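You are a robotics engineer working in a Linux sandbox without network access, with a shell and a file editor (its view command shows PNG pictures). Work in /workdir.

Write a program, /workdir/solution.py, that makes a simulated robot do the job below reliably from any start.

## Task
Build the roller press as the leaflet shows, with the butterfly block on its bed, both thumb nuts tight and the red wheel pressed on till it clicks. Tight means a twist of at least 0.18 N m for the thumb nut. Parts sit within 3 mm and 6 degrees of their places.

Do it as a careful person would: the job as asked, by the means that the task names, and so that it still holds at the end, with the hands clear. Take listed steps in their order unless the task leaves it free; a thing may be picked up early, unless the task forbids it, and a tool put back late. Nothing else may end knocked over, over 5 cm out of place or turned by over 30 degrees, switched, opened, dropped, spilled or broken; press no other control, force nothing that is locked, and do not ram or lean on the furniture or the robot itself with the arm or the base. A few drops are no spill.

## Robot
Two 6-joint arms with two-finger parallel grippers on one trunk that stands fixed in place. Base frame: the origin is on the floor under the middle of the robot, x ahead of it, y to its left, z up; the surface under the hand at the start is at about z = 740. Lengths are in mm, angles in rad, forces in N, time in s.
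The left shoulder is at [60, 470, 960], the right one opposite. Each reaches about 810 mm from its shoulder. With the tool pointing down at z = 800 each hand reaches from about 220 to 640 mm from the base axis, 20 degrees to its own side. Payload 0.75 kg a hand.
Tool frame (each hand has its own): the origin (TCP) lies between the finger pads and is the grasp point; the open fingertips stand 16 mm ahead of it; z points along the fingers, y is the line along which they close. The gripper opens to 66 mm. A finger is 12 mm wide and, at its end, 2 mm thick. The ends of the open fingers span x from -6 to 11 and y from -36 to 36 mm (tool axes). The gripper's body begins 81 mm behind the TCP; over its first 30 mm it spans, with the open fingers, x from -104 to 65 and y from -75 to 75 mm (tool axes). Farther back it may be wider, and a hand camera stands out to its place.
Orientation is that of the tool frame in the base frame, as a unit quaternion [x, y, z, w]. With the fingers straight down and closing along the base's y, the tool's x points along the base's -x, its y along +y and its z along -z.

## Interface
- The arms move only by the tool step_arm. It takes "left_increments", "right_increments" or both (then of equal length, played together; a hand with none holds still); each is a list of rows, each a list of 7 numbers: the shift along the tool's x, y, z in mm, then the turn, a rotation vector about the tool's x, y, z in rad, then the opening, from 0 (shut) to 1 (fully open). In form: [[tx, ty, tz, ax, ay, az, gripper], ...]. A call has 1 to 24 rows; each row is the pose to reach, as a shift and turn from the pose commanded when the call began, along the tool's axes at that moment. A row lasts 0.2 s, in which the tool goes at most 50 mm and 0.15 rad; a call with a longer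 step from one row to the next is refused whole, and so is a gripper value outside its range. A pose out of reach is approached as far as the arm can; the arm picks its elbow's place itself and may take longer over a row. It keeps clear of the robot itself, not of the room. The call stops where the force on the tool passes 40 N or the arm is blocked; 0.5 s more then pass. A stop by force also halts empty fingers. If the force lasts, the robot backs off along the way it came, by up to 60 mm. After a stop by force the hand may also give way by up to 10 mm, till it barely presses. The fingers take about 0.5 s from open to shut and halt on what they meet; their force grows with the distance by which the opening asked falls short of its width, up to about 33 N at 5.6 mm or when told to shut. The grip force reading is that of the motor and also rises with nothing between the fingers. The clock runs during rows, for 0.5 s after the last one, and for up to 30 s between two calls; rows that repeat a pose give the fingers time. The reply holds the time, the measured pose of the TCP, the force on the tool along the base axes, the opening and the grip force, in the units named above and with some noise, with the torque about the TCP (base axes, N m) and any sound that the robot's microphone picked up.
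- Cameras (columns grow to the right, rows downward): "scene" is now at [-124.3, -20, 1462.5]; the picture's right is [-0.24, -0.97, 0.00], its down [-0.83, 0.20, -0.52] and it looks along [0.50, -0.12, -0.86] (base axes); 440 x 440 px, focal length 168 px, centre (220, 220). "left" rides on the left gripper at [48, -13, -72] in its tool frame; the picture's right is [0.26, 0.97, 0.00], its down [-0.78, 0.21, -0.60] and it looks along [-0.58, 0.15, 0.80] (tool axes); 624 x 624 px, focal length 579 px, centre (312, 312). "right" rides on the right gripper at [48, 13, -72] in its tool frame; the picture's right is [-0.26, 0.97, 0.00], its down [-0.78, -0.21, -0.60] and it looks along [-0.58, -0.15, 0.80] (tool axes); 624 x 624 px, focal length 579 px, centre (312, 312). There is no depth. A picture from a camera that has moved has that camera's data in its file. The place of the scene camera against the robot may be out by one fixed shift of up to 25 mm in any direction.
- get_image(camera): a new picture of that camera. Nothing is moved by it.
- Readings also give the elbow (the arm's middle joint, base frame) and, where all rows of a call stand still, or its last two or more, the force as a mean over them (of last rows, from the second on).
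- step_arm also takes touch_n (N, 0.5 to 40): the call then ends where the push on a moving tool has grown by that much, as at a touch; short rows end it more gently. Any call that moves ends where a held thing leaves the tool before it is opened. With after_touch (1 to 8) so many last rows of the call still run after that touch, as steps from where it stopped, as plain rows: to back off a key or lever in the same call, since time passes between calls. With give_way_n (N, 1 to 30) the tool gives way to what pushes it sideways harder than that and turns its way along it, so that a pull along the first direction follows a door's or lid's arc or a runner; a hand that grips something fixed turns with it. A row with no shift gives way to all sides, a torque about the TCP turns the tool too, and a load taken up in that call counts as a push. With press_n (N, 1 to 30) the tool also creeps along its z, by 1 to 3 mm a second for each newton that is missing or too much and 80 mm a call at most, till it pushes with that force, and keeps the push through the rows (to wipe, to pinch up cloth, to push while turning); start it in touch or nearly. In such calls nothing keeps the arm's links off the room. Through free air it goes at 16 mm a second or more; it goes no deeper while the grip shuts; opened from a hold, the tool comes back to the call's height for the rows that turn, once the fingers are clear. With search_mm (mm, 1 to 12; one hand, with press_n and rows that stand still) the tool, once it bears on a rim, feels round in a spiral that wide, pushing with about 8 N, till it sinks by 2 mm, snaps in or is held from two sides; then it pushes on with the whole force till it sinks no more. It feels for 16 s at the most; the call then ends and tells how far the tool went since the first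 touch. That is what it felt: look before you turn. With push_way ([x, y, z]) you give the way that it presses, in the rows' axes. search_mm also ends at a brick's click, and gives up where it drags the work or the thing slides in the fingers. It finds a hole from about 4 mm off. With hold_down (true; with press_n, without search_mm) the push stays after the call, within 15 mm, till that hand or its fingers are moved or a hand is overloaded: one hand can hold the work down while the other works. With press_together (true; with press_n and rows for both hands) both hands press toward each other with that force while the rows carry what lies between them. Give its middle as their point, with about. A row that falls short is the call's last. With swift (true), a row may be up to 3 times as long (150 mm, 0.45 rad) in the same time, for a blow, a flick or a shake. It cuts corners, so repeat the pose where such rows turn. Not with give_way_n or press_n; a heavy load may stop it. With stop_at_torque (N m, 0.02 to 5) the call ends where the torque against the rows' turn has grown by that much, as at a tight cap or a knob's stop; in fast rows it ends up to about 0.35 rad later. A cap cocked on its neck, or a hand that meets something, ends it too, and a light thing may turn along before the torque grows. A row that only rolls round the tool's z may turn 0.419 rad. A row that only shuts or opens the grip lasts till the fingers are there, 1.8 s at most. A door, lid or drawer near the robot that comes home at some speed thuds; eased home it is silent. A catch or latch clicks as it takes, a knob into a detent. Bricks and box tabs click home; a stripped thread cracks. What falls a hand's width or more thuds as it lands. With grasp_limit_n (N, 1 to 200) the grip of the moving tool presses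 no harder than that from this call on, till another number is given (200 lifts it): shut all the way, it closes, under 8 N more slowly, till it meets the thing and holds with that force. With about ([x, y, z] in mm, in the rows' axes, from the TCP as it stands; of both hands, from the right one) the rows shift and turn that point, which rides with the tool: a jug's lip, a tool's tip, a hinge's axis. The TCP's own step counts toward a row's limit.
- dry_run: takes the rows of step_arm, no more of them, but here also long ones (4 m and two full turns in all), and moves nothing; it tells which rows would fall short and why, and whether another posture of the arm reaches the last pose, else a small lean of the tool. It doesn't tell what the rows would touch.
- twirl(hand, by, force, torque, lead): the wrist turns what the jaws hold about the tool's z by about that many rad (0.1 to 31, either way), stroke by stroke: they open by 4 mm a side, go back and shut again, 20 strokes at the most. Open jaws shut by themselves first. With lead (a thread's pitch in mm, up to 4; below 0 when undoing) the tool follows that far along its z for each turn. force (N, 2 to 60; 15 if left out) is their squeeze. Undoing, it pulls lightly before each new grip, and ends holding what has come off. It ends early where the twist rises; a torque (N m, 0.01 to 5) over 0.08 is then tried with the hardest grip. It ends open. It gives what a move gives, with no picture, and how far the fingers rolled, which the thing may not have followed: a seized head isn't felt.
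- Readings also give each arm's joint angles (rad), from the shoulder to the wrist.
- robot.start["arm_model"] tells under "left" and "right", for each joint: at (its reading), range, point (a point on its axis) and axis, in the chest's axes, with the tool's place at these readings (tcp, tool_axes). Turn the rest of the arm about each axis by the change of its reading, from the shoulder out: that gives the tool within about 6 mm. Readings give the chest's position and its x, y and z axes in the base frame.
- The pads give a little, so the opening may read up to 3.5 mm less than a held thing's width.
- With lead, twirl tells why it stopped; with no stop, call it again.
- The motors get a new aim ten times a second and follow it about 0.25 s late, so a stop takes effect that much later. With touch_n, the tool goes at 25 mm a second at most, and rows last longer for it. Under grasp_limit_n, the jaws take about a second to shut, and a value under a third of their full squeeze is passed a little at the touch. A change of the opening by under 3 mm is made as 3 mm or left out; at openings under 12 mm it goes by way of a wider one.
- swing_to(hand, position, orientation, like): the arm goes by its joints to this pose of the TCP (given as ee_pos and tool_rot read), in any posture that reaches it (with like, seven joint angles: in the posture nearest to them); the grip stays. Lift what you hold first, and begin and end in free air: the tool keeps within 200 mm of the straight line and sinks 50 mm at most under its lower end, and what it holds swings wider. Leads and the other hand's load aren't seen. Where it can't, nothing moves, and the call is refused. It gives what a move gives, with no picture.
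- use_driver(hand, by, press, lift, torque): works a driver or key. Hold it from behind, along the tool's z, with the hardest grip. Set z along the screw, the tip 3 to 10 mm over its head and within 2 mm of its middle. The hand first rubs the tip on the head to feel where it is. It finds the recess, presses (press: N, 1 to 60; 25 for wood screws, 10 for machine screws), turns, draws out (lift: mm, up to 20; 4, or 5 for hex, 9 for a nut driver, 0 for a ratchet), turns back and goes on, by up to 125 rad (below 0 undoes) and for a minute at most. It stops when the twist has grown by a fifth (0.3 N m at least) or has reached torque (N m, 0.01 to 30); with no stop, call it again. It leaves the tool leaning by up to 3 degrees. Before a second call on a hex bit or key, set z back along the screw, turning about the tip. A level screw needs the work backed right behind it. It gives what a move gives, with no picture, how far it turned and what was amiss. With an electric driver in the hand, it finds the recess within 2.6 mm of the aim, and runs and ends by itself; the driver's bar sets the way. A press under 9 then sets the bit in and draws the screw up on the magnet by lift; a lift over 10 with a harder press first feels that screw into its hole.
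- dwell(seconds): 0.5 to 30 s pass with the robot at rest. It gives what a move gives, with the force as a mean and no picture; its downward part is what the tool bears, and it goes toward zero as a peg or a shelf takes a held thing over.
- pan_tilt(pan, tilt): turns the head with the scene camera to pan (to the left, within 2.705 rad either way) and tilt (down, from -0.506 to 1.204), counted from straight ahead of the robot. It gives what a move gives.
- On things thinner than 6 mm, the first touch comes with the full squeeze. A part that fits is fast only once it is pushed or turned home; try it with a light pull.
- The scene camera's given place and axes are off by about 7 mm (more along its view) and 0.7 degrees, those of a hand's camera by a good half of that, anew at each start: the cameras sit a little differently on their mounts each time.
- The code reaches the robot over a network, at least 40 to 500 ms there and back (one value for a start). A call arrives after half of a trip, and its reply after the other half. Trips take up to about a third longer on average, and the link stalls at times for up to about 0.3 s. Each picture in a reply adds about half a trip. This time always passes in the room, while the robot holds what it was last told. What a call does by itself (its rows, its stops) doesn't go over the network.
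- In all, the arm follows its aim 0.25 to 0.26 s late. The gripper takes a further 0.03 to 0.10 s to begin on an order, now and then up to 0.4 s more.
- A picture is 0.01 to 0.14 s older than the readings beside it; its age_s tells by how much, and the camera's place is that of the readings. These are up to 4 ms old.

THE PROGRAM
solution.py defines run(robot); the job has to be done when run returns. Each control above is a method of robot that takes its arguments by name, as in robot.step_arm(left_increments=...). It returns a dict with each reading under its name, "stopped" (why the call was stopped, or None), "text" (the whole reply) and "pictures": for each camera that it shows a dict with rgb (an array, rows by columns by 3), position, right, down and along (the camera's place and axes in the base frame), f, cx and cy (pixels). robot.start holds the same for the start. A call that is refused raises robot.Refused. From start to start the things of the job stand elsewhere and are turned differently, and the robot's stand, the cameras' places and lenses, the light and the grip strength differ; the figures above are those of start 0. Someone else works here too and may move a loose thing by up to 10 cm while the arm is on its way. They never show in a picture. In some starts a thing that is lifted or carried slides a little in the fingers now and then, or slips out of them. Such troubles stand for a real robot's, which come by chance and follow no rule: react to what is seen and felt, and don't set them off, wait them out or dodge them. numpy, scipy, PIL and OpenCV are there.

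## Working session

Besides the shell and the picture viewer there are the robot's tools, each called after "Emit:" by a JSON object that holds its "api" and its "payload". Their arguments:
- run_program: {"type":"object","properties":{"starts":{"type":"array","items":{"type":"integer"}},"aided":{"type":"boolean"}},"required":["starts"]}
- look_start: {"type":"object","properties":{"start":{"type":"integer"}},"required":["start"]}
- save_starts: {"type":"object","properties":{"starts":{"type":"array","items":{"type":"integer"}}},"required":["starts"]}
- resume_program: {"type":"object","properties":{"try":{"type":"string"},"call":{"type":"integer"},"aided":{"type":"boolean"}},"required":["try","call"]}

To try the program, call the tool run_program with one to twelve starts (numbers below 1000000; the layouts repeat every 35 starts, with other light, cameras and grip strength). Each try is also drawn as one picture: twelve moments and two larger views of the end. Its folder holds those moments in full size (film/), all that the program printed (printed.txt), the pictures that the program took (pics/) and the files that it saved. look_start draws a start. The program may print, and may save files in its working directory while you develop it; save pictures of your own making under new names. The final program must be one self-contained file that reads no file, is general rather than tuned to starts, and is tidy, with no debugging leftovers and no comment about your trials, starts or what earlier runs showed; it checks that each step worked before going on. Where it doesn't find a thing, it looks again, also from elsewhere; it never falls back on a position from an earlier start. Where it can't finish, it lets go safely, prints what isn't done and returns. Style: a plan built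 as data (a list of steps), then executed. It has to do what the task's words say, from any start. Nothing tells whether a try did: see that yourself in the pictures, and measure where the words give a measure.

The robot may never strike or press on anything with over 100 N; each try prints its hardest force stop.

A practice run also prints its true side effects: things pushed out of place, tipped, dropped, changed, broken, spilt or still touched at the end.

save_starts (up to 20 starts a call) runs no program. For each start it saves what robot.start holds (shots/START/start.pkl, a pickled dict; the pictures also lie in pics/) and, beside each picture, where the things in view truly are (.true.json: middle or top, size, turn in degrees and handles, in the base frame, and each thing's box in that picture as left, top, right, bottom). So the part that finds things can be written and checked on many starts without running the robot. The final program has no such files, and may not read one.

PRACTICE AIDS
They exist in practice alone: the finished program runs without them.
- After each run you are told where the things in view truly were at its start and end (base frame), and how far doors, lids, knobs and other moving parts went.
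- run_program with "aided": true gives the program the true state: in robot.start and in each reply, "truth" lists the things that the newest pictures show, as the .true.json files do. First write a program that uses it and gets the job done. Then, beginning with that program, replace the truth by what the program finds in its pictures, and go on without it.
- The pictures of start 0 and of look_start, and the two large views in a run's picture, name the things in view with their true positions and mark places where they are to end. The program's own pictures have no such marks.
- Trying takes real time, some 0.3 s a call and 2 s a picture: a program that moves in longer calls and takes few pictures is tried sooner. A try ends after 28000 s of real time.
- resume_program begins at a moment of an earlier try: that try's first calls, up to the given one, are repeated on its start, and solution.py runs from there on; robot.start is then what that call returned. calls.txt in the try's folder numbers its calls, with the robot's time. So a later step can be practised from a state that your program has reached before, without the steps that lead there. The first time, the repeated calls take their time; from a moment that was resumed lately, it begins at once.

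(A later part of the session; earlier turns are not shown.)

View /tmp/a.png

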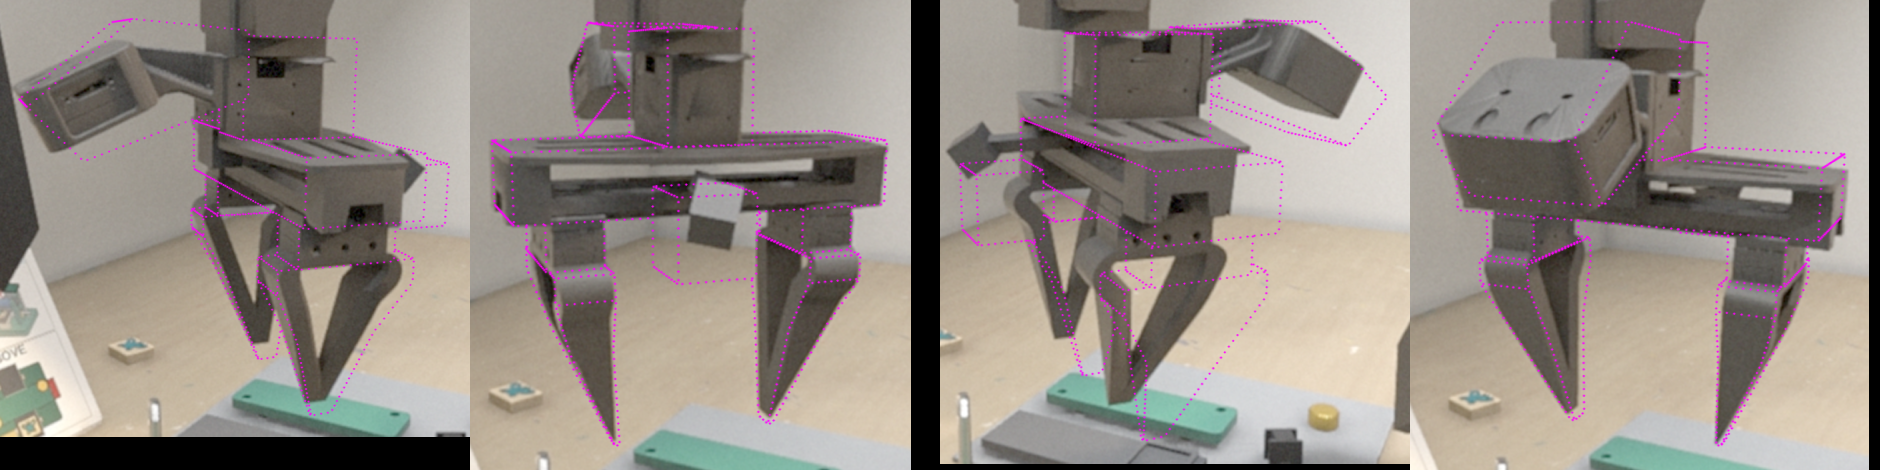

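```bash
cd /workdir && ls -la . dev runs
```

```text
.:
total 44
drwxr-xr-x  7 agent agent 4096 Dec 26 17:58 .
drwxr-xr-x 22 root  root  4096 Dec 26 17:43 ..
drwxr-xr-x  2 agent agent 4096 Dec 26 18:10 dev
drwxr-xr-x  2 agent agent 4096 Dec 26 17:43 pics
drwxr-xr-x 12 agent agent 4096 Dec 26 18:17 runs
drwxr-xr-x 42 agent agent 4096 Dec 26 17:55 shots
-rw-r--r--  1 agent agent 7423 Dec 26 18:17 solution.py
drwxr-xr-x  3 agent agent 4096 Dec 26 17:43 start0

dev:
total 36
drwxr-xr-x 2 agent agent 4096 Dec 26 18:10 .
drwxr-xr-x 7 agent agent 4096 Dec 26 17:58 ..
-rw-r--r-- 1 agent agent 4818 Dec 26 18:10 geo.py
-rw-r--r-- 1 agent agent 1107 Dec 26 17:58 kin.py
-rw-r--r-- 1 agent agent 2425 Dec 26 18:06 parts0.py
-rw-r--r-- 1 agent agent  575 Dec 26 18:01 sheet.py
-rw-r--r-- 1 agent agent 7246 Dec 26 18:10 vis0.py

runs:
total 48
drwxr-xr-x 12 agent agent 4096 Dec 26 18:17 .
drwxr-xr-x  7 agent agent 4096 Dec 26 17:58 ..
drwxr-xr-x  3 agent agent 4096 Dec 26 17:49 002_start1
drwxr-xr-x  4 agent agent 4096 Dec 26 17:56 004_start1
drwxr-xr-x  4 agent agent 4096 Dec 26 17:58 005_start1
drwxr-xr-x  4 agent agent 4096 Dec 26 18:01 006_start1
drwxr-xr-x  4 agent agent 4096 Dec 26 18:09 007_start1
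drwxr-xr-x  4 agent agent 4096 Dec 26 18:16 008_start1
drwxr-xr-x  4 agent agent 4096 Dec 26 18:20 009_start2
drwxr-xr-x  4 agent agent 4096 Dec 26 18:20 009_start3
drwxr-xr-x  4 agent agent 4096 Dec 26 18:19 009_start4
drwxr-xr-x  4 agent agent 4096 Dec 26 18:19 009_start5
```

```bash
cd /workdir && cat dev/geo.py dev/kin.py dev/parts0.py
```

```text
import cv2
import numpy as np
from scipy.spatial import ConvexHull
from scipy.spatial.transform import Rotation


def rot(axis, degrees):
    return Rotation.from_euler(axis, degrees, degrees=True).as_matrix()


def pose(p=(0, 0, 0), R=np.eye(3)):
    T = np.eye(4)
    T[:3, :3], T[:3, 3] = R, p
    return T


def inv(T):
    return pose(-T[:3, :3].T @ T[:3, 3], T[:3, :3].T)


def apply(T, points):
    return np.asarray(points, float) @ T[:3, :3].T + T[:3, 3]


def twist(v):
    return pose(v[:3], Rotation.from_rotvec(v[3:]).as_matrix())


def untwist(T):
    return np.r_[T[:3, 3], Rotation.from_matrix(T[:3, :3]).as_rotvec()]


def unit(v):
    return np.asarray(v, float) / np.linalg.norm(v, axis=-1, keepdims=True)


def box(x0, x1, y0, y1, z0, z1):
    return np.array([(x, y, z) for x in (x0, x1) for y in (y0, y1) for z in (z0, z1)], float)


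def prism(outline, axis, lo, hi):
    return np.vstack([np.insert(np.array(outline, float), axis, v, axis=1) for v in (lo, hi)])


def circle(r, a=0, b=0, n=24):
    t = np.arange(n) * 2 * np.pi / n
    return np.c_[a + r * np.cos(t), b + r * np.sin(t)]


def rounded(a, b, r):
    t = np.radians(np.arange(0, 91, 15))
    corner = np.c_[a - r + r * np.cos(t), b - r + r * np.sin(t)]
    return np.vstack([corner * s for s in ((1, 1), (-1, 1), (-1, -1), (1, -1))])


def mirrored(pieces, axis):
    flip = np.where(np.arange(3) == axis, -1, 1)
    return list(pieces) + [p * flip for p in pieces]


class Shape:
    """A union of convex pieces, with points along the edges that a camera can see."""

    def __init__(self, pieces, marks=(), step=2.0):
        self.pieces = pieces
        self.corners = np.vstack(pieces)
        planes, edges = [], []
        for piece in pieces:
            hull = ConvexHull(piece)
            planes.append(np.unique(hull.equations.round(6), axis=0))
            for i, around in enumerate(hull.neighbors):
                for k, j in enumerate(around):
                    if j > i and hull.equations[i, :3] @ hull.equations[j, :3] < 0.9999:
                        a, b = piece[np.delete(hull.simplices[i], k)]
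                        edges.append((a, b, hull.equations[i, :3], hull.equations[j, :3]))
        self.first = np.cumsum([0] + [len(p) for p in planes[:-1]])
        self.planes = np.vstack(planes)
        rows = self._sample(edges, step)
        side = np.cross(rows[:, 1], rows[:, 2])
        turn = np.radians(np.arange(5, 360, 10))[:, None, None]
        ring = rows[:, 0] + 0.05 * (np.cos(turn) * rows[:, 2] + np.sin(turn) * side)
        filled = (self.distance(ring.reshape(-1, 3)) < 1e-4).reshape(len(turn), -1).mean(0)
        smooth = (rows[:, 2] * rows[:, 3]).sum(1) > 0.9
        keep = np.where(smooth, filled < 0.52, (abs(filled - 0.5) > 0.07) & (filled < 0.93))
        rows = rows[keep]
        rows = rows[np.unique((rows[:, 0] / (0.3 * step)).round(), axis=0, return_index=True)[1]]
        flat = [(a, b, unit(n), -unit(n)) for line, n in marks for a, b in zip(line, np.roll(line, 1, axis=0))]
        self.painted = np.zeros(len(rows), bool)
        if flat:
            rows = np.vstack([rows, self._sample(flat, step)])
            self.painted = np.arange(len(rows)) >= len(self.painted)
        self.points, self.along, self.n1, self.n2 = rows.transpose(1, 0, 2)
        self.smooth = (self.n1 * self.n2).sum(1) > 0.9

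    @staticmethod
    def _sample(edges, step):
        rows = []
        for a, b, n1, n2 in edges:
            length = np.linalg.norm(b - a)
            count = int(length / step + 0.7)
            rows += [(a + (b - a) * (k + 0.5) / count, (b - a) / length, n1, n2) for k in range(count)]
        return np.array(rows)

    def distance(self, points):
        """How far points lie outside (a lower bound); below zero inside."""
        d = points @ self.planes[:, :3].T + self.planes[:, 3]
        return np.maximum.reduceat(d, self.first, axis=1).min(1)

    def hides(self, eye, points, grow=-0.03):
        """Which of the sight lines from the eye to the points pass through the shape."""
        start = self.planes[:, :3] @ eye + self.planes[:, 3] - grow
        rate = (points - eye) @ self.planes[:, :3].T
        t = -start / np.where(abs(rate) < 1e-9, 1e-9, rate)
        enter = np.maximum.reduceat(np.where(rate < 0, t, -np.inf), self.first, axis=1)
        leave = np.minimum.reduceat(np.where(rate >= 0, t, np.inf), self.first, axis=1)
        return (np.maximum(enter, 0) < np.minimum(leave, 1)).any(1)

    def seen_from(self, eye):
        """Indices of the edge points that show from the eye."""
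        f1, f2 = ((eye - self.points) * self.n1).sum(1), ((eye - self.points) * self.n2).sum(1)
        k = np.flatnonzero(np.where(self.smooth, f1 * f2 < 0, (f1 > 0) | ((f2 > 0) & ~self.painted)))
        return k[~self.hides(eye, self.points[k])]
import numpy as np
from scipy.spatial.transform import Rotation as Rot
def rx(a): c,s=np.cos(a),np.sin(a); return np.array([[1,0,0],[0,c,-s],[0,s,c]])
def ry(a): c,s=np.cos(a),np.sin(a); return np.array([[c,0,s],[0,1,0],[-s,0,c]])
def rz(a): c,s=np.cos(a),np.sin(a); return np.array([[c,-s,0],[s,c,0],[0,0,1]])
SH={'left':np.array([60,470,960.]),'right':np.array([60,-470,960.])}
SG={'left':-1,'right':1}
LO=np.array([-3.054,-1.815,.035,-3.054,-1.83,-3.054]);HI=np.array([3.054,1.2217,3.106,3.054,2.199,3.054])
def ik(h,p,R):
    w=np.asarray(p)-199.8*R[:,2]-SH[h]
    a=np.arctan2(w[1],w[0]);r=np.hypot(w[0],w[1]);d=np.linalg.norm(w)
    L1=np.hypot(59.5,300);o=np.arctan2(59.5,300)
    c=(d*d-L1*L1-9e4)/(2*L1*300)
    if abs(c)>1: return None
    b=np.arccos(c)
    t=np.arctan2(r,w[2])-np.arctan2(300*np.sin(b),L1+300*np.cos(b))
    q2=t-o;q4=b+o
    M=(rz(a)@ry(q2+q4)).T@R
    q6=np.arccos(np.clip(M[2,2],-1,1));q5=np.arctan2(M[1,2],M[0,2]);q7=np.arctan2(M[2,1],-M[2,0])
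    s=SG[h];q=np.array([s*a,q2,q4,s*q5,q6,s*q7])
    return q if (q>LO).all() and (q<HI).all() else None
DOWN=np.diag([-1.,1,-1])
from geo import *
def rect(x0,x1,y0,y1,z): return np.array([(x0,y0,z),(x1,y0,z),(x1,y1,z),(x0,y1,z)],float)
def base(h=20,fl=8,cx0=39.5,cx1=54.5,cy=28.5,rx=20.5,ry0=43.5,ry1=56.5,px=68,py=16,pr=4,top=129,cr=8,ch=2.5,tr=2.8,lx0=-76,lx1=-32,ly0=-62.5,ly1=-46.3):
    o=rounded(85,70,cr);end=np.vstack([o[o[:,0]>0],[(cx1,70),(cx1,-70)]])
    ps=mirrored([prism(end,2,0,h)]+mirrored([box(rx,cx1,cy,70,0,h)],1),0)+mirrored([box(-rx,rx,ry1,70,0,h),box(-rx,rx,cy,ry0,0,h)],1)+[box(-cx0,cx0,-cy,cy,0,h),box(-cx1,cx1,-70,70,0,fl)]
    for s in (1,-1):
        ps.append(np.vstack([prism(circle(pr,s*px,s*py,16),2,h,top-ch),prism(circle(tr,s*px,s*py,16),2,top-ch,top)]))
    return Shape(ps,[(rect(lx0,lx1,ly0,ly1,h),(0,0,1))],3)
def cheek(t=7,w=28,s=9,b=30,c=1.5,cz=2,f=1.5,H=100):
    return Shape(mirrored([prism([(s,b),(w,b),(w,H),(s+c,H),(s,H-cz)],0,-t,t)],1)+[box(-t,t,-w,w,0,b)])
def rest(t=6,l=20,z1=33,z2=45,top=53,e=29,w=34,H=61,c=2):
    return Shape([box(-l,l,-t,t,0,z1),prism([(-l,z1),(l,z1),(w,z2),(w,top),(-w,top),(-w,z2)],1,-t,t)]+mirrored([prism([(e,top),(w,top),(w,H),(e+c,H),(e,H-c)],1,-t,t)],0))
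def bearing(H=20,w=13,t=10.5,g=7.5,b=8.5,n0=2,z0=11,n1=4.6,z1=14,n2=6.5,flip=False,step=1.5):
    notch=[(n0,z0),(n1,z1),(n2,H)]
    half=lambda W:[[(0,0),(W,0),(W,z0),(0,z0)],[(n0,z0),(W,z0),(W,z1),(n1,z1)],[(n1,z1),(W,z1),(W,H),(n2,H)]]
    ps=[prism(o,0,-t,t) for o in half(b)]+mirrored([box(g,t,b,w,0,H)],0)
    ps=mirrored(ps,1)
    if flip: ps=[p*[1,1,-1]+[0,0,H] for p in ps]
    return Shape(ps,step=step)
def presser(H=26,w=13,t=10.5,g=7.5,b=8.5,n0=2,z0=19,n1=4.3,z1=21.5,n2=5.5): return bearing(H,w,t,g,b,n0,z0,n1,z1,n2,True)
def roller(R=15,d=32,r=4,a=60,b=60):
    return Shape([prism(circle(R,n=32),0,-d,d),prism(circle(r,n=16),0,-a,b)])
def wheel(R=24.5,t=9,r=4.3):
    return Shape([prism(circle(R,n=32),0,-t,t)],[(np.insert(circle(r,n=12),0,-t,axis=1),(-1,0,0))])
def nut(R=12.5,H=15,r=10.5,c=1.5): return Shape([np.vstack([prism(circle(R),2,0,H-c),prism(circle(r),2,1,H)])],step=1.5)
def bridge(cr=5,r=4.7,px=68,py=16):
    return Shape([prism(rounded(82,25,cr),2,0,10)],[(np.insert(circle(r,s*px,s*py,12),2,10,axis=1),(0,0,1)) for s in (1,-1)],2.5)
def bed(h=8,H=12,ox=26,ix=22,y0=-85,y1=-81,y2=-43,y3=-39):
    return Shape([box(-28,28,-85,85,0,h),box(-ox,ox,y0,y1,h,H),box(-ox,ox,y2,y3,h,H)]+mirrored([box(ix,ox,y1,y2,h,H)],0),step=2.5)
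def block(h=12,a=21,b=18): return Shape([box(-a,a,-b,b,0,h)])
```

```bash
cd /workdir && cat dev/vis0.py dev/sheet.py; cat solution.py
```

```text
import os;os.environ["OPENBLAS_NUM_THREADS"]="1"
import json,sys
sys.path.insert(0,'/workdir/dev')
from geo import *
from PIL import Image
np.set_printoptions(precision=2,suppress=True,linewidth=170)
class Pic:
    def __init__(s,path=None,d=None):
        if path:
            d=json.load(open(path.replace('.png','.json')));d['rgb']=np.array(Image.open(path).convert('RGB'))
        s.rgb=d['rgb'];s.f=d['f'];s.c=np.array([d['cx'],d['cy']])-0.5
        s.T=pose(d['position'],Rotation.from_matrix(np.c_[d['right'],d['down'],d['along']]).as_matrix())
        s.img=cv2.GaussianBlur(np.sqrt(s.rgb.astype(np.float32)+8)*16,(0,0),0.7)
    def proj(s,P): return P[:,:2]/P[:,2:]*s.f+s.c
def edge_pts(pic,shape,T,others=()):
    eye=inv(T)[:3,3];k=shape.seen_from(eye)
    P=apply(T,shape.points[k]);ok=P[:,2]>15
    for o,To in others:
        Ti=inv(To);ok&=~o.hides(Ti[:3,3],apply(Ti,P),0.3)
    u=pic.proj(P);ok&=(u>3).all(1)&(u<pic.rgb.shape[0]-4).all(1)
    return k[ok]
def normals(pic,shape,T,k):
    P=apply(T,shape.points[k]);u=pic.proj(P);t=pic.proj(P+0.05*shape.along[k]@T[:3,:3].T)-u
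    t=unit(t+1e-12);return P,u,t,np.c_[-t[:,1],t[:,0]]
def search(pic,u,t,n,R):
    s=np.arange(-R-1.5,R+1.51,0.5)
    prof=0
    for o in (-2,-1,0,1,2):
        q=(u[:,None]+s[None,:,None]*n[:,None]+o*t[:,None]).astype(np.float32)
        prof=prof+cv2.remap(pic.img,q[...,0],q[...,1],cv2.INTER_LINEAR,borderMode=cv2.BORDER_REPLICATE)/5
    g=np.linalg.norm(prof[:,4:]-prof[:,:-4],axis=2)/2;s=s[2:-2]
    a,b,c=g[:,:-2],g[:,1:-1],g[:,2:];s=s[1:-1]
    sc=np.where((b>=a)&(b>c),b/(b+6)*np.exp(-.5*(s/(.6*R))**2),0)
    j=sc.argmax(1);i=np.arange(len(u))
    off=s[j]+0.25*(a[i,j]-c[i,j])/np.minimum(a[i,j]-2*b[i,j]+c[i,j],-1e-6)
    st=np.where(sc[i,j]>0,b[i,j],0)
    return np.where(st>0,off,0),st
def fit(pic,shape,T,others=(),radii=(16,16,12,8,8,5,5,3,3,2,2),sig=(30,30,30,.2,.2,.2),mask=None):
    T0=T.copy();W=np.diag(1/np.array(sig)**2)
    for R in radii:
        k=edge_pts(pic,shape,T,others)
        P,u,t,n=normals(pic,shape,T,k)
        if mask is not None:
            ok=~mask[u[:,1].astype(int),u[:,0].astype(int)];k=k[ok];P,u,t,n=P[ok],u[ok],t[ok],n[ok]
        off,st=search(pic,u,t,n,R)
        g=pic.f/P[:,2:]*np.c_[n,-(n*P[:,:2]).sum(1)/P[:,2]]@T[:3,:3]
        J=np.c_[g,np.cross(shape.points[k],g)]
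        w0=st**2/(st**2+9);x=np.zeros(6);x0=untwist(inv(T)@T0)
        for _ in range(5):
            r=off-J@x;w=w0/(1+(r/(R*.25))**2)**2/(R*.4)**2
            x=np.linalg.solve((J.T*w)@J+W,(J.T*w)@off+W@x0)
        T=T@twist(x)
    r=off-J@x
    return T,dict(n=len(k),inl=((abs(r)<1)&(st>2)).mean(),rms=np.sqrt((w*r*r).sum()/w.sum()),k=k,u=u+off[:,None]*n,nrm=n,w=w0,r=r)
def draw(pic,items,scale=2,others=(),crop=None):
    im=cv2.resize(pic.rgb,None,fx=scale,fy=scale,interpolation=cv2.INTER_CUBIC)
    for sh,T in items:
        k=edge_pts(pic,sh,T,[o for o in list(items)+list(others) if o[1] is not T])
        u=(pic.proj(apply(T,sh.points[k]))+.5)*scale-.5
        for p in u: cv2.circle(im,tuple((p*16).astype(int)),14,(255,0,255),-1,cv2.LINE_AA,4)
    if crop is not None:
        sh,T=items[0];u=pic.proj(apply(T,sh.corners));a=np.maximum(u.min(0)-crop,0)*scale;b=(u.max(0)+crop)*scale
        im=im[int(a[1]):int(b[1]),int(a[0]):int(b[0])]
    return im[::-1,::-1]
def tile(ims,out,cols=2,size=700):
    W=np.zeros(((len(ims)+cols-1)//cols*size,cols*size,3),np.uint8)
    for i,m in enumerate(ims):
        if m.size==0: continue
        s=size/max(m.shape[:2]);m=cv2.resize(np.ascontiguousarray(m),None,fx=s,fy=s,interpolation=cv2.INTER_AREA)[:size,:size]
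        W[i//cols*size:i//cols*size+m.shape[0],i%cols*size:i%cols*size+m.shape[1]]=m
    Image.fromarray(W).save(out)
def rectify(pic,T,ax,val,lim,res=6,grid=10):
    """picture of the plane axis=val of the frame T (in camera frame)"""
    a=np.arange(lim[0],lim[1],1/res);b=np.arange(lim[3],lim[2],-1/res);A,B=np.meshgrid(a,b)
    P=np.insert(np.c_[A.ravel(),B.ravel()],ax,val,axis=1);u=pic.proj(apply(T,P)).astype(np.float32).reshape(*A.shape,2)
    im=cv2.remap(pic.rgb,u[...,0],u[...,1],cv2.INTER_CUBIC)
    for x in np.arange(np.ceil(lim[0]/grid)*grid,lim[1],grid):
        for y in np.arange(np.ceil(lim[2]/grid)*grid,lim[3],grid):
            cv2.drawMarker(im,(int(round((x-lim[0])*res)),int(round((lim[3]-y)*res))),(255,0,255) if x and y else (255,255,0),cv2.MARKER_CROSS,5,1)
    return im
def pnp(pic,obj,px):
    K=np.array([[pic.f,0,pic.c[0]],[0,pic.f,pic.c[1]],[0,0,1]])
    ok,r,t=cv2.solvePnP(np.array(obj,float),np.array(px,float),K,None,flags=cv2.SOLVEPNP_SQPNP)
    return pose(t.ravel(),cv2.Rodrigues(r)[0])
def orient_maps(pic,blur=1.5):
    key=('om',blur)
    if not hasattr(pic,'cache'): pic.cache={}
    if key not in pic.cache:
        gx=cv2.Sobel(pic.img,cv2.CV_32F,1,0)/8;gy=cv2.Sobel(pic.img,cv2.CV_32F,0,1)/8
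        out=[]
        tot=np.sqrt((gx*gx+gy*gy).sum(2))
        for a in np.arange(8)*np.pi/8:
            g=np.linalg.norm(gx*np.cos(a)+gy*np.sin(a),axis=2)
            out.append(cv2.GaussianBlur(((g/(tot+1e-3))**4*tot/(tot+5)).astype(np.float32),(0,0),blur))
        pic.cache[key]=np.array(out)
    return pic.cache[key]
def slide(pic,shape,T,R=50,others=()):
    k=edge_pts(pic,shape,T,others);P,u,t,n=normals(pic,shape,T,k)
    M=np.pad(orient_maps(pic),((0,0),(R,R),(R,R)))
    b=np.round(np.arctan2(n[:,1],n[:,0])/(np.pi/8)).astype(int)%8;ui=u.round().astype(int)
    S=sum(M[bb,y:y+2*R+1,x:x+2*R+1] for bb,(x,y) in zip(b,ui))/len(k)
    y,x=np.unravel_index(S.argmax(),S.shape);T=T.copy();T[:2,3]+=np.array([x-R,y-R])*T[2,3]/pic.f
    return T,S.max()
def dark(p): return cv2.dilate((p.rgb.max(2)<45).astype(np.uint8),np.ones((7,7)))>0
from scipy.spatial import cKDTree
def fit_dims(build,par,free,views,iters=4,radii=(4,3,2),psig=2.):
    par=dict(par);p0=dict(par)
    for it in range(iters):
        sh=build(**par);per=[build(**{**par,f:par[f]+.1}) for f in free]
        D=[]
        for s2 in per:
            M=lambda s:np.c_[s.points,3*(s.along[:,:,None]*s.along[:,None]).reshape(-1,9)]
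            j=cKDTree(M(s2)).query(M(sh))[1];d=s2.points[j]-sh.points;a=s2.along[j]
            d-=a*(d*a).sum(1)[:,None];d[np.linalg.norm(d,axis=1)>.25]=0;D.append(d/.1)
        D=np.array(D);H=np.eye(len(free))/psig**2;b=H@np.array([p0[f]-par[f] for f in free]);st=[]
        for v in views:
            pic=v['pic'];T,i=fit(pic,sh,v['T'],v.get('others',()),radii=radii,mask=v.get('mask'),sig=v.get('sig',(30,30,30,.2,.2,.2)));v['T']=T
            k=i['k'];P,u,t,n=normals(pic,sh,T,k);off,s=search(pic,u,t,n,5 if it<iters//2 else 2.5)
            g=pic.f/P[:,2:]*np.c_[n,-(n*P[:,:2]).sum(1)/P[:,2]]@T[:3,:3]
            J=np.c_[g,np.cross(sh.points[k],g)];K=(D[:,k]*g).sum(2).T
            w=s**2/(s**2+16)/(1+(off/(2.5 if it<iters//2 else .8))**2)/.5**2
            A=np.linalg.inv((J.T*w)@J+np.diag(1/np.array(v.get('sig',(30,30,30,.2,.2,.2)))**2));C=(K.T*w)@J
            H+=(K.T*w)@K-C@A@C.T;b+=(K.T*w)@off-C@A@(J.T*w)@off;st.append((round(i['inl'],2),round(i['rms'],2)))
        x=np.linalg.solve(H,b)
        for f,d in zip(free,x): par[f]+=d
    sd=np.sqrt(np.diag(np.linalg.inv(H)))
    print([(float(a),float(b)) for a,b in st]);print({f:f'{par[f]:.2f}+-{s:.2f}' for f,s in zip(free,sd)})
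    return par
import sys
from PIL import Image, ImageDraw
def sheet(files,out,cols=3,size=624,rot=True):
    rows=(len(files)+cols-1)//cols
    W=Image.new('RGB',(cols*size,rows*size))
    for i,f in enumerate(files):
        m=Image.open(f).convert('RGB')
        if rot and 'scene' not in f: m=m.rotate(180)
        m=m.resize((size,size),Image.LANCZOS)
        ImageDraw.Draw(m).text((4,4),f.split('/')[-1],fill=(255,255,0))
        W.paste(m,((i%cols)*size,(i//cols)*size))
    W.save(out)
if __name__=='__main__':
    sheet(sys.argv[4:],sys.argv[1],int(sys.argv[2]),int(sys.argv[3]))
import cv2
import numpy as np
from scipy.spatial import ConvexHull
from scipy.spatial.transform import Rotation


def rot(axis, degrees):
    return Rotation.from_euler(axis, degrees, degrees=True).as_matrix()


def pose(p=(0, 0, 0), R=np.eye(3)):
    T = np.eye(4)
    T[:3, :3], T[:3, 3] = R, p
    return T


def inv(T):
    return pose(-T[:3, :3].T @ T[:3, 3], T[:3, :3].T)


def apply(T, points):
    return np.asarray(points, float) @ T[:3, :3].T + T[:3, 3]


def twist(v):
    return pose(v[:3], Rotation.from_rotvec(v[3:]).as_matrix())


def untwist(T):
    return np.r_[T[:3, 3], Rotation.from_matrix(T[:3, :3]).as_rotvec()]


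def unit(v):
    return np.asarray(v, float) / np.linalg.norm(v, axis=-1, keepdims=True)


def box(x0, x1, y0, y1, z0, z1):
    return np.array([(x, y, z) for x in (x0, x1) for y in (y0, y1) for z in (z0, z1)], float)


def prism(outline, axis, lo, hi):
    return np.vstack([np.insert(np.array(outline, float), axis, v, axis=1) for v in (lo, hi)])


def circle(r, a=0, b=0, n=24):
    t = np.arange(n) * 2 * np.pi / n
    return np.c_[a + r * np.cos(t), b + r * np.sin(t)]


def rounded(a, b, r):
    t = np.radians(np.arange(0, 91, 15))
    corner = np.c_[a - r + r * np.cos(t), b - r + r * np.sin(t)]
    return np.vstack([corner * s for s in ((1, 1), (-1, 1), (-1, -1), (1, -1))])


def mirrored(pieces, axis):
    flip = np.where(np.arange(3) == axis, -1, 1)
    return list(pieces) + [p * flip for p in pieces]


class Shape:
    """A union of convex pieces, with points along the edges that a camera can see."""

    def __init__(self, pieces, marks=(), step=2.0):
        self.pieces = pieces
        self.corners = np.vstack(pieces)
        planes, edges = [], []
        for piece in pieces:
            hull = ConvexHull(piece)
            planes.append(np.unique(hull.equations.round(6), axis=0))
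            for i, around in enumerate(hull.neighbors):
                for k, j in enumerate(around):
                    if j > i and hull.equations[i, :3] @ hull.equations[j, :3] < 0.9999:
                        a, b = piece[np.delete(hull.simplices[i], k)]
                        edges.append((a, b, hull.equations[i, :3], hull.equations[j, :3]))
        self.first = np.cumsum([0] + [len(p) for p in planes[:-1]])
        self.planes = np.vstack(planes)
        rows = self._sample(edges, step)
        side = np.cross(rows[:, 1], rows[:, 2])
        turn = np.radians(np.arange(5, 360, 10))[:, None, None]
        ring = rows[:, 0] + 0.05 * (np.cos(turn) * rows[:, 2] + np.sin(turn) * side)
        filled = (self.distance(ring.reshape(-1, 3)) < 1e-4).reshape(len(turn), -1).mean(0)
        smooth = (rows[:, 2] * rows[:, 3]).sum(1) > 0.9
        keep = np.where(smooth, filled < 0.52, (abs(filled - 0.5) > 0.07) & (filled < 0.93))
        rows = rows[keep]
        rows = rows[np.unique((rows[:, 0] / (0.3 * step)).round(), axis=0, return_index=True)[1]]
        flat = [(a, b, unit(n), -unit(n)) for line, n in marks for a, b in zip(line, np.roll(line, 1, axis=0))]
        self.painted = np.zeros(len(rows), bool)
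        if flat:
            rows = np.vstack([rows, self._sample(flat, step)])
            self.painted = np.arange(len(rows)) >= len(self.painted)
        self.points, self.along, self.n1, self.n2 = rows.transpose(1, 0, 2)
        self.smooth = (self.n1 * self.n2).sum(1) > 0.9

    @staticmethod
    def _sample(edges, step):
        rows = []
        for a, b, n1, n2 in edges:
            length = np.linalg.norm(b - a)
            count = int(length / step + 0.7)
            rows += [(a + (b - a) * (k + 0.5) / count, (b - a) / length, n1, n2) for k in range(count)]
        return np.array(rows)

    def distance(self, points):
        """How far points lie outside (a lower bound); below zero inside."""
        d = points @ self.planes[:, :3].T + self.planes[:, 3]
        return np.maximum.reduceat(d, self.first, axis=1).min(1)

    def hides(self, eye, points, grow=-0.03):
        """Which of the sight lines from the eye to the points pass through the shape."""
        start = self.planes[:, :3] @ eye + self.planes[:, 3] - grow
        rate = (points - eye) @ self.planes[:, :3].T
        t = -start / np.where(abs(rate) < 1e-9, 1e-9, rate)
        enter = np.maximum.reduceat(np.where(rate < 0, t, -np.inf), self.first, axis=1)
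        leave = np.minimum.reduceat(np.where(rate >= 0, t, np.inf), self.first, axis=1)
        return (np.maximum(enter, 0) < np.minimum(leave, 1)).any(1)

    def seen_from(self, eye):
        """Indices of the edge points that show from the eye."""
        f1, f2 = ((eye - self.points) * self.n1).sum(1), ((eye - self.points) * self.n2).sum(1)
        k = np.flatnonzero(np.where(self.smooth, f1 * f2 < 0, (f1 > 0) | ((f2 > 0) & ~self.painted)))
        return k[~self.hides(eye, self.points[k])]
import numpy as np
from scipy.spatial.transform import Rotation as Rot
def rx(a): c,s=np.cos(a),np.sin(a); return np.array([[1,0,0],[0,c,-s],[0,s,c]])
def ry(a): c,s=np.cos(a),np.sin(a); return np.array([[c,0,s],[0,1,0],[-s,0,c]])
def rz(a): c,s=np.cos(a),np.sin(a); return np.array([[c,-s,0],[s,c,0],[0,0,1]])
SH={'left':np.array([60,470,960.]),'right':np.array([60,-470,960.])}
SG={'left':-1,'right':1}
LO=np.array([-3.054,-1.815,.035,-3.054,-1.83,-3.054]);HI=np.array([3.054,1.2217,3.106,3.054,2.199,3.054])
def ik(h,p,R):
    w=np.asarray(p)-199.8*R[:,2]-SH[h]
    a=np.arctan2(w[1],w[0]);r=np.hypot(w[0],w[1]);d=np.linalg.norm(w)
    L1=np.hypot(59.5,300);o=np.arctan2(59.5,300)
    c=(d*d-L1*L1-9e4)/(2*L1*300)
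    if abs(c)>1: return None
    b=np.arccos(c)
    t=np.arctan2(r,w[2])-np.arctan2(300*np.sin(b),L1+300*np.cos(b))
    q2=t-o;q4=b+o
    M=(rz(a)@ry(q2+q4)).T@R
    q6=np.arccos(np.clip(M[2,2],-1,1));q5=np.arctan2(M[1,2],M[0,2]);q7=np.arctan2(M[2,1],-M[2,0])
    s=SG[h];q=np.array([s*a,q2,q4,s*q5,q6,s*q7])
    return q if (q>LO).all() and (q<HI).all() else None
DOWN=np.diag([-1.,1,-1])
import pickle,time
def fk(h,q):
    s=SG[h]
    return pose(SH[h],rz(s*q[0])@ry(q[1]))@pose((59.5,0,300),ry(q[2]))@pose((0,0,300),rz(s*q[3])@ry(q[4]))@pose((0,0,199.8),rz(s*q[5]))
def run(robot):
    t0=time.time();log=[];cmd={};qc={}
    rng=np.random.default_rng(int(robot.start['left_ee_pos'][0]*10))
    def step(Q,tag):
        n=max(int(max(np.linalg.norm(fk(h,Q[h])[:3,3]-cmd[h][:3,3])/25,np.abs(Q[h]-qc[h]).sum()/.13)) for h in SH)+1
        k={h+'_increments':[list(untwist(inv(cmd[h])@fk(h,qc[h]+(Q[h]-qc[h])*(i+1)/n)))+[1] for i in range(n)] for h in SH}
        r=robot.step_arm(**k)
        for h in SH: qc[h]=Q[h];cmd[h]=fk(h,Q[h])
        log.append((tag,dict(qc),{a:b for a,b in r.items() if a not in('pictures','truth')}))
    for h in SH:
        T=pose((350,-SG[h]*260,1000),rz(SG[h]*.6)@DOWN);qc[h]=ik(h,T[:3,3],T[:3,:3]);cmd[h]=T
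        robot.swing_to(hand=h,position=list(T[:3,3]),orientation=list(Rot.from_matrix(T[:3,:3]).as_quat()))
    for rad,z,lean in ((380,960,0),(470,940,0),(550,940,0),(590,930,.2),(520,900,.5),(300,900,0)):
        Q0={}
        for h in SH:
            a=SG[h]*(.45 if h=='left' else .2);Q0[h]=ik(h,SH[h]*[1,1,0]+[rad*np.cos(a),rad*np.sin(a),z],rz(a)@ry(-lean)@DOWN)
        step(Q0,'big')
        for i in range(12):
            step({h:Q0[h]+rng.uniform(-1,1,6)*[.015,.04,.04,.02,.02,.02] for h in SH},'small')
        log.append(('dwell',dict(qc),robot.dwell(seconds=2)))
    pickle.dump(log,open('log.pkl','wb'))
    print(t0,time.time()-t0)
```

```bash
cd /workdir && ls runs/006_start1/pics | head -80; cat shots/0/pics/*scene.true.json | head -60; python3 dev/sheet.py /tmp/a.png 2 700 runs/006_start1/pics/012_right.png runs/006_start1/pics/016_right.png runs/006_start1/pics/027_right.png runs/006_start1/pics/041_left.png
```

```text
000_left.json
000_left.png
000_right.json
000_right.png
000_scene.json
000_scene.png
003_left.json
003_left.png
007_right.json
007_right.png
010_right.json
010_right.png
014_right.json
014_right.png
017_right.json
017_right.png
020_right.json
020_right.png
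024_right.json
024_right.png
027_right.json
027_right.png
031_right.json
031_right.png
034_right.json
034_right.png
038_right.json
038_right.png
041_left.json
041_left.png
045_left.json
045_left.png
048_left.json
048_left.png
052_left.json
052_left.png
055_left.json
055_left.png
{"time_s": 0.0, "things": [{"name": "press base", "centre": [552.0, -66.0, 805.0], "size": [170.0, 140.0, 129.0], "yaw": 179.0, "tilt": 0, "foot_top_z": [740.0, 869.0], "box": [185, 155, 215, 195]}, {"name": "slotted cheek", "centre": [602.0, 270.0, 796.0], "size": [14.0, 56.0, 100.0], "yaw": -90.0, "tilt": 0, "foot_top_z": [746.0, 846.0], "box": [129, 167, 140, 189]}, {"name": "brass bearing", "centre": [381.0, 167.0, 756.0], "size": [21.0, 26.0, 20.0], "yaw": 28.0, "tilt": 0, "foot_top_z": [746.0, 766.0], "box": [155, 209, 163, 216]}, {"name": "pressure block", "centre": [418.0, -221.0, 753.0], "size": [21.0, 26.0, 26.0], "yaw": 50.0, "tilt": 0, "foot_top_z": [740.0, 766.0]}, {"name": "bed rest", "centre": [627.0, 110.0, 777.0], "size": [68.0, 12.0, 61.0], "yaw": -90.0, "tilt": 0, "foot_top_z": [746.0, 807.0], "box": [158, 167, 171, 176]}, {"name": "slotted cheek", "centre": [602.0, 205.0, 796.0], "size": [14.0, 56.0, 100.0], "yaw": -90.0, "tilt": 0, "foot_top_z": [746.0, 846.0], "box": [142, 165, 152, 187]}, {"name": "brass bearing", "centre": [360.0, 295.0, 756.0], "size": [21.0, 26.0, 20.0], "yaw": 41.0, "tilt": 0, "foot_top_z": [746.0, 766.0], "box": [127, 217, 136, 225]}, {"name": "pressure block", "centre": [428.0, -298.0, 759.0], "size": [21.0, 26.0, 26.0], "yaw": 178.0, "tilt": 0, "foot_top_z": [746.0, 772.0]}, {"name": "bed rest", "centre": [572.0, 110.0, 777.0], "size": [68.0, 12.0, 61.0], "yaw": -90.0, "tilt": 0, "foot_top_z": [746.0, 807.0], "box": [158, 174, 172, 184]}, {"name": "drive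 roller", "centre": [507.0, 202.0, 761.0], "size": [30.0, 30.0, 156.0], "yaw": 180.0, "tilt": 90, "foot_top_z": [746.0, 776.0], "box": [135, 190, 166, 198]}, {"name": "top roller", "centre": [447.0, 220.0, 761.0], "size": [30.0, 30.0, 120.0], "yaw": -179.0, "tilt": 90, "foot_top_z": [746.0, 776.0], "box": [135, 199, 159, 208]}, {"name": "press bed", "centre": [579.0, -260.0, 756.0], "size": [56.0, 170.0, 12.0], "yaw": 67.0, "tilt": 10, "foot_top_z": [740.0, 772.0], "box": [225, 160, 238, 183]}, {"name": "butterfly printing block", "centre": [605.0, -573.0, 747.0], "size": [42.0, 36.0, 14.0], "yaw": 88.0, "tilt": 0, "foot_top_z": [740.0, 754.0], "box": [275, 158, 284, 164]}, {"name": "press bridge", "centre": [547.0, -382.0, 758.0], "size": [164.0, 50.0, 10.0], "yaw": 0.0, "tilt": 0, "foot_top_z": [753.0, 763.0], "box": [245, 160, 262, 182]}, {"name": "thumb nut", "centre": [463.0, -249.0, 752.0], "size": [25.0, 25.0, 15.0], "yaw": 6.0, "tilt": 21, "foot_top_z": [740.0, 764.0]}, {"name": "thumb nut", "centre": [409.0, -492.0, 753.0], "size": [25.0, 25.0, 15.0], "yaw": -149.0, "tilt": 0, "foot_top_z": [746.0, 761.0]}]}Traceback (most recent call last):
  File "/workdir/dev/sheet.py", line 14, in <module>
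    sheet(sys.argv[4:],sys.argv[1],int(sys.argv[2]),int(sys.argv[3]))
    ~~~~~^^^^^^^^^^^^^^^^^^^^^^^^^^^^^^^^^^^^^^^^^^^^^^^^^^^^^^^^^^^^
  File "/workdir/dev/sheet.py", line 7, in sheet
    m=Image.open(f).convert('RGB')
      ~~~~~~~~~~^^^
    fp = builtins.open(filename, "rb")
FileNotFoundError: [Errno 2] No such file or directory: 'runs/006_start1/pics/012_right.png'
```

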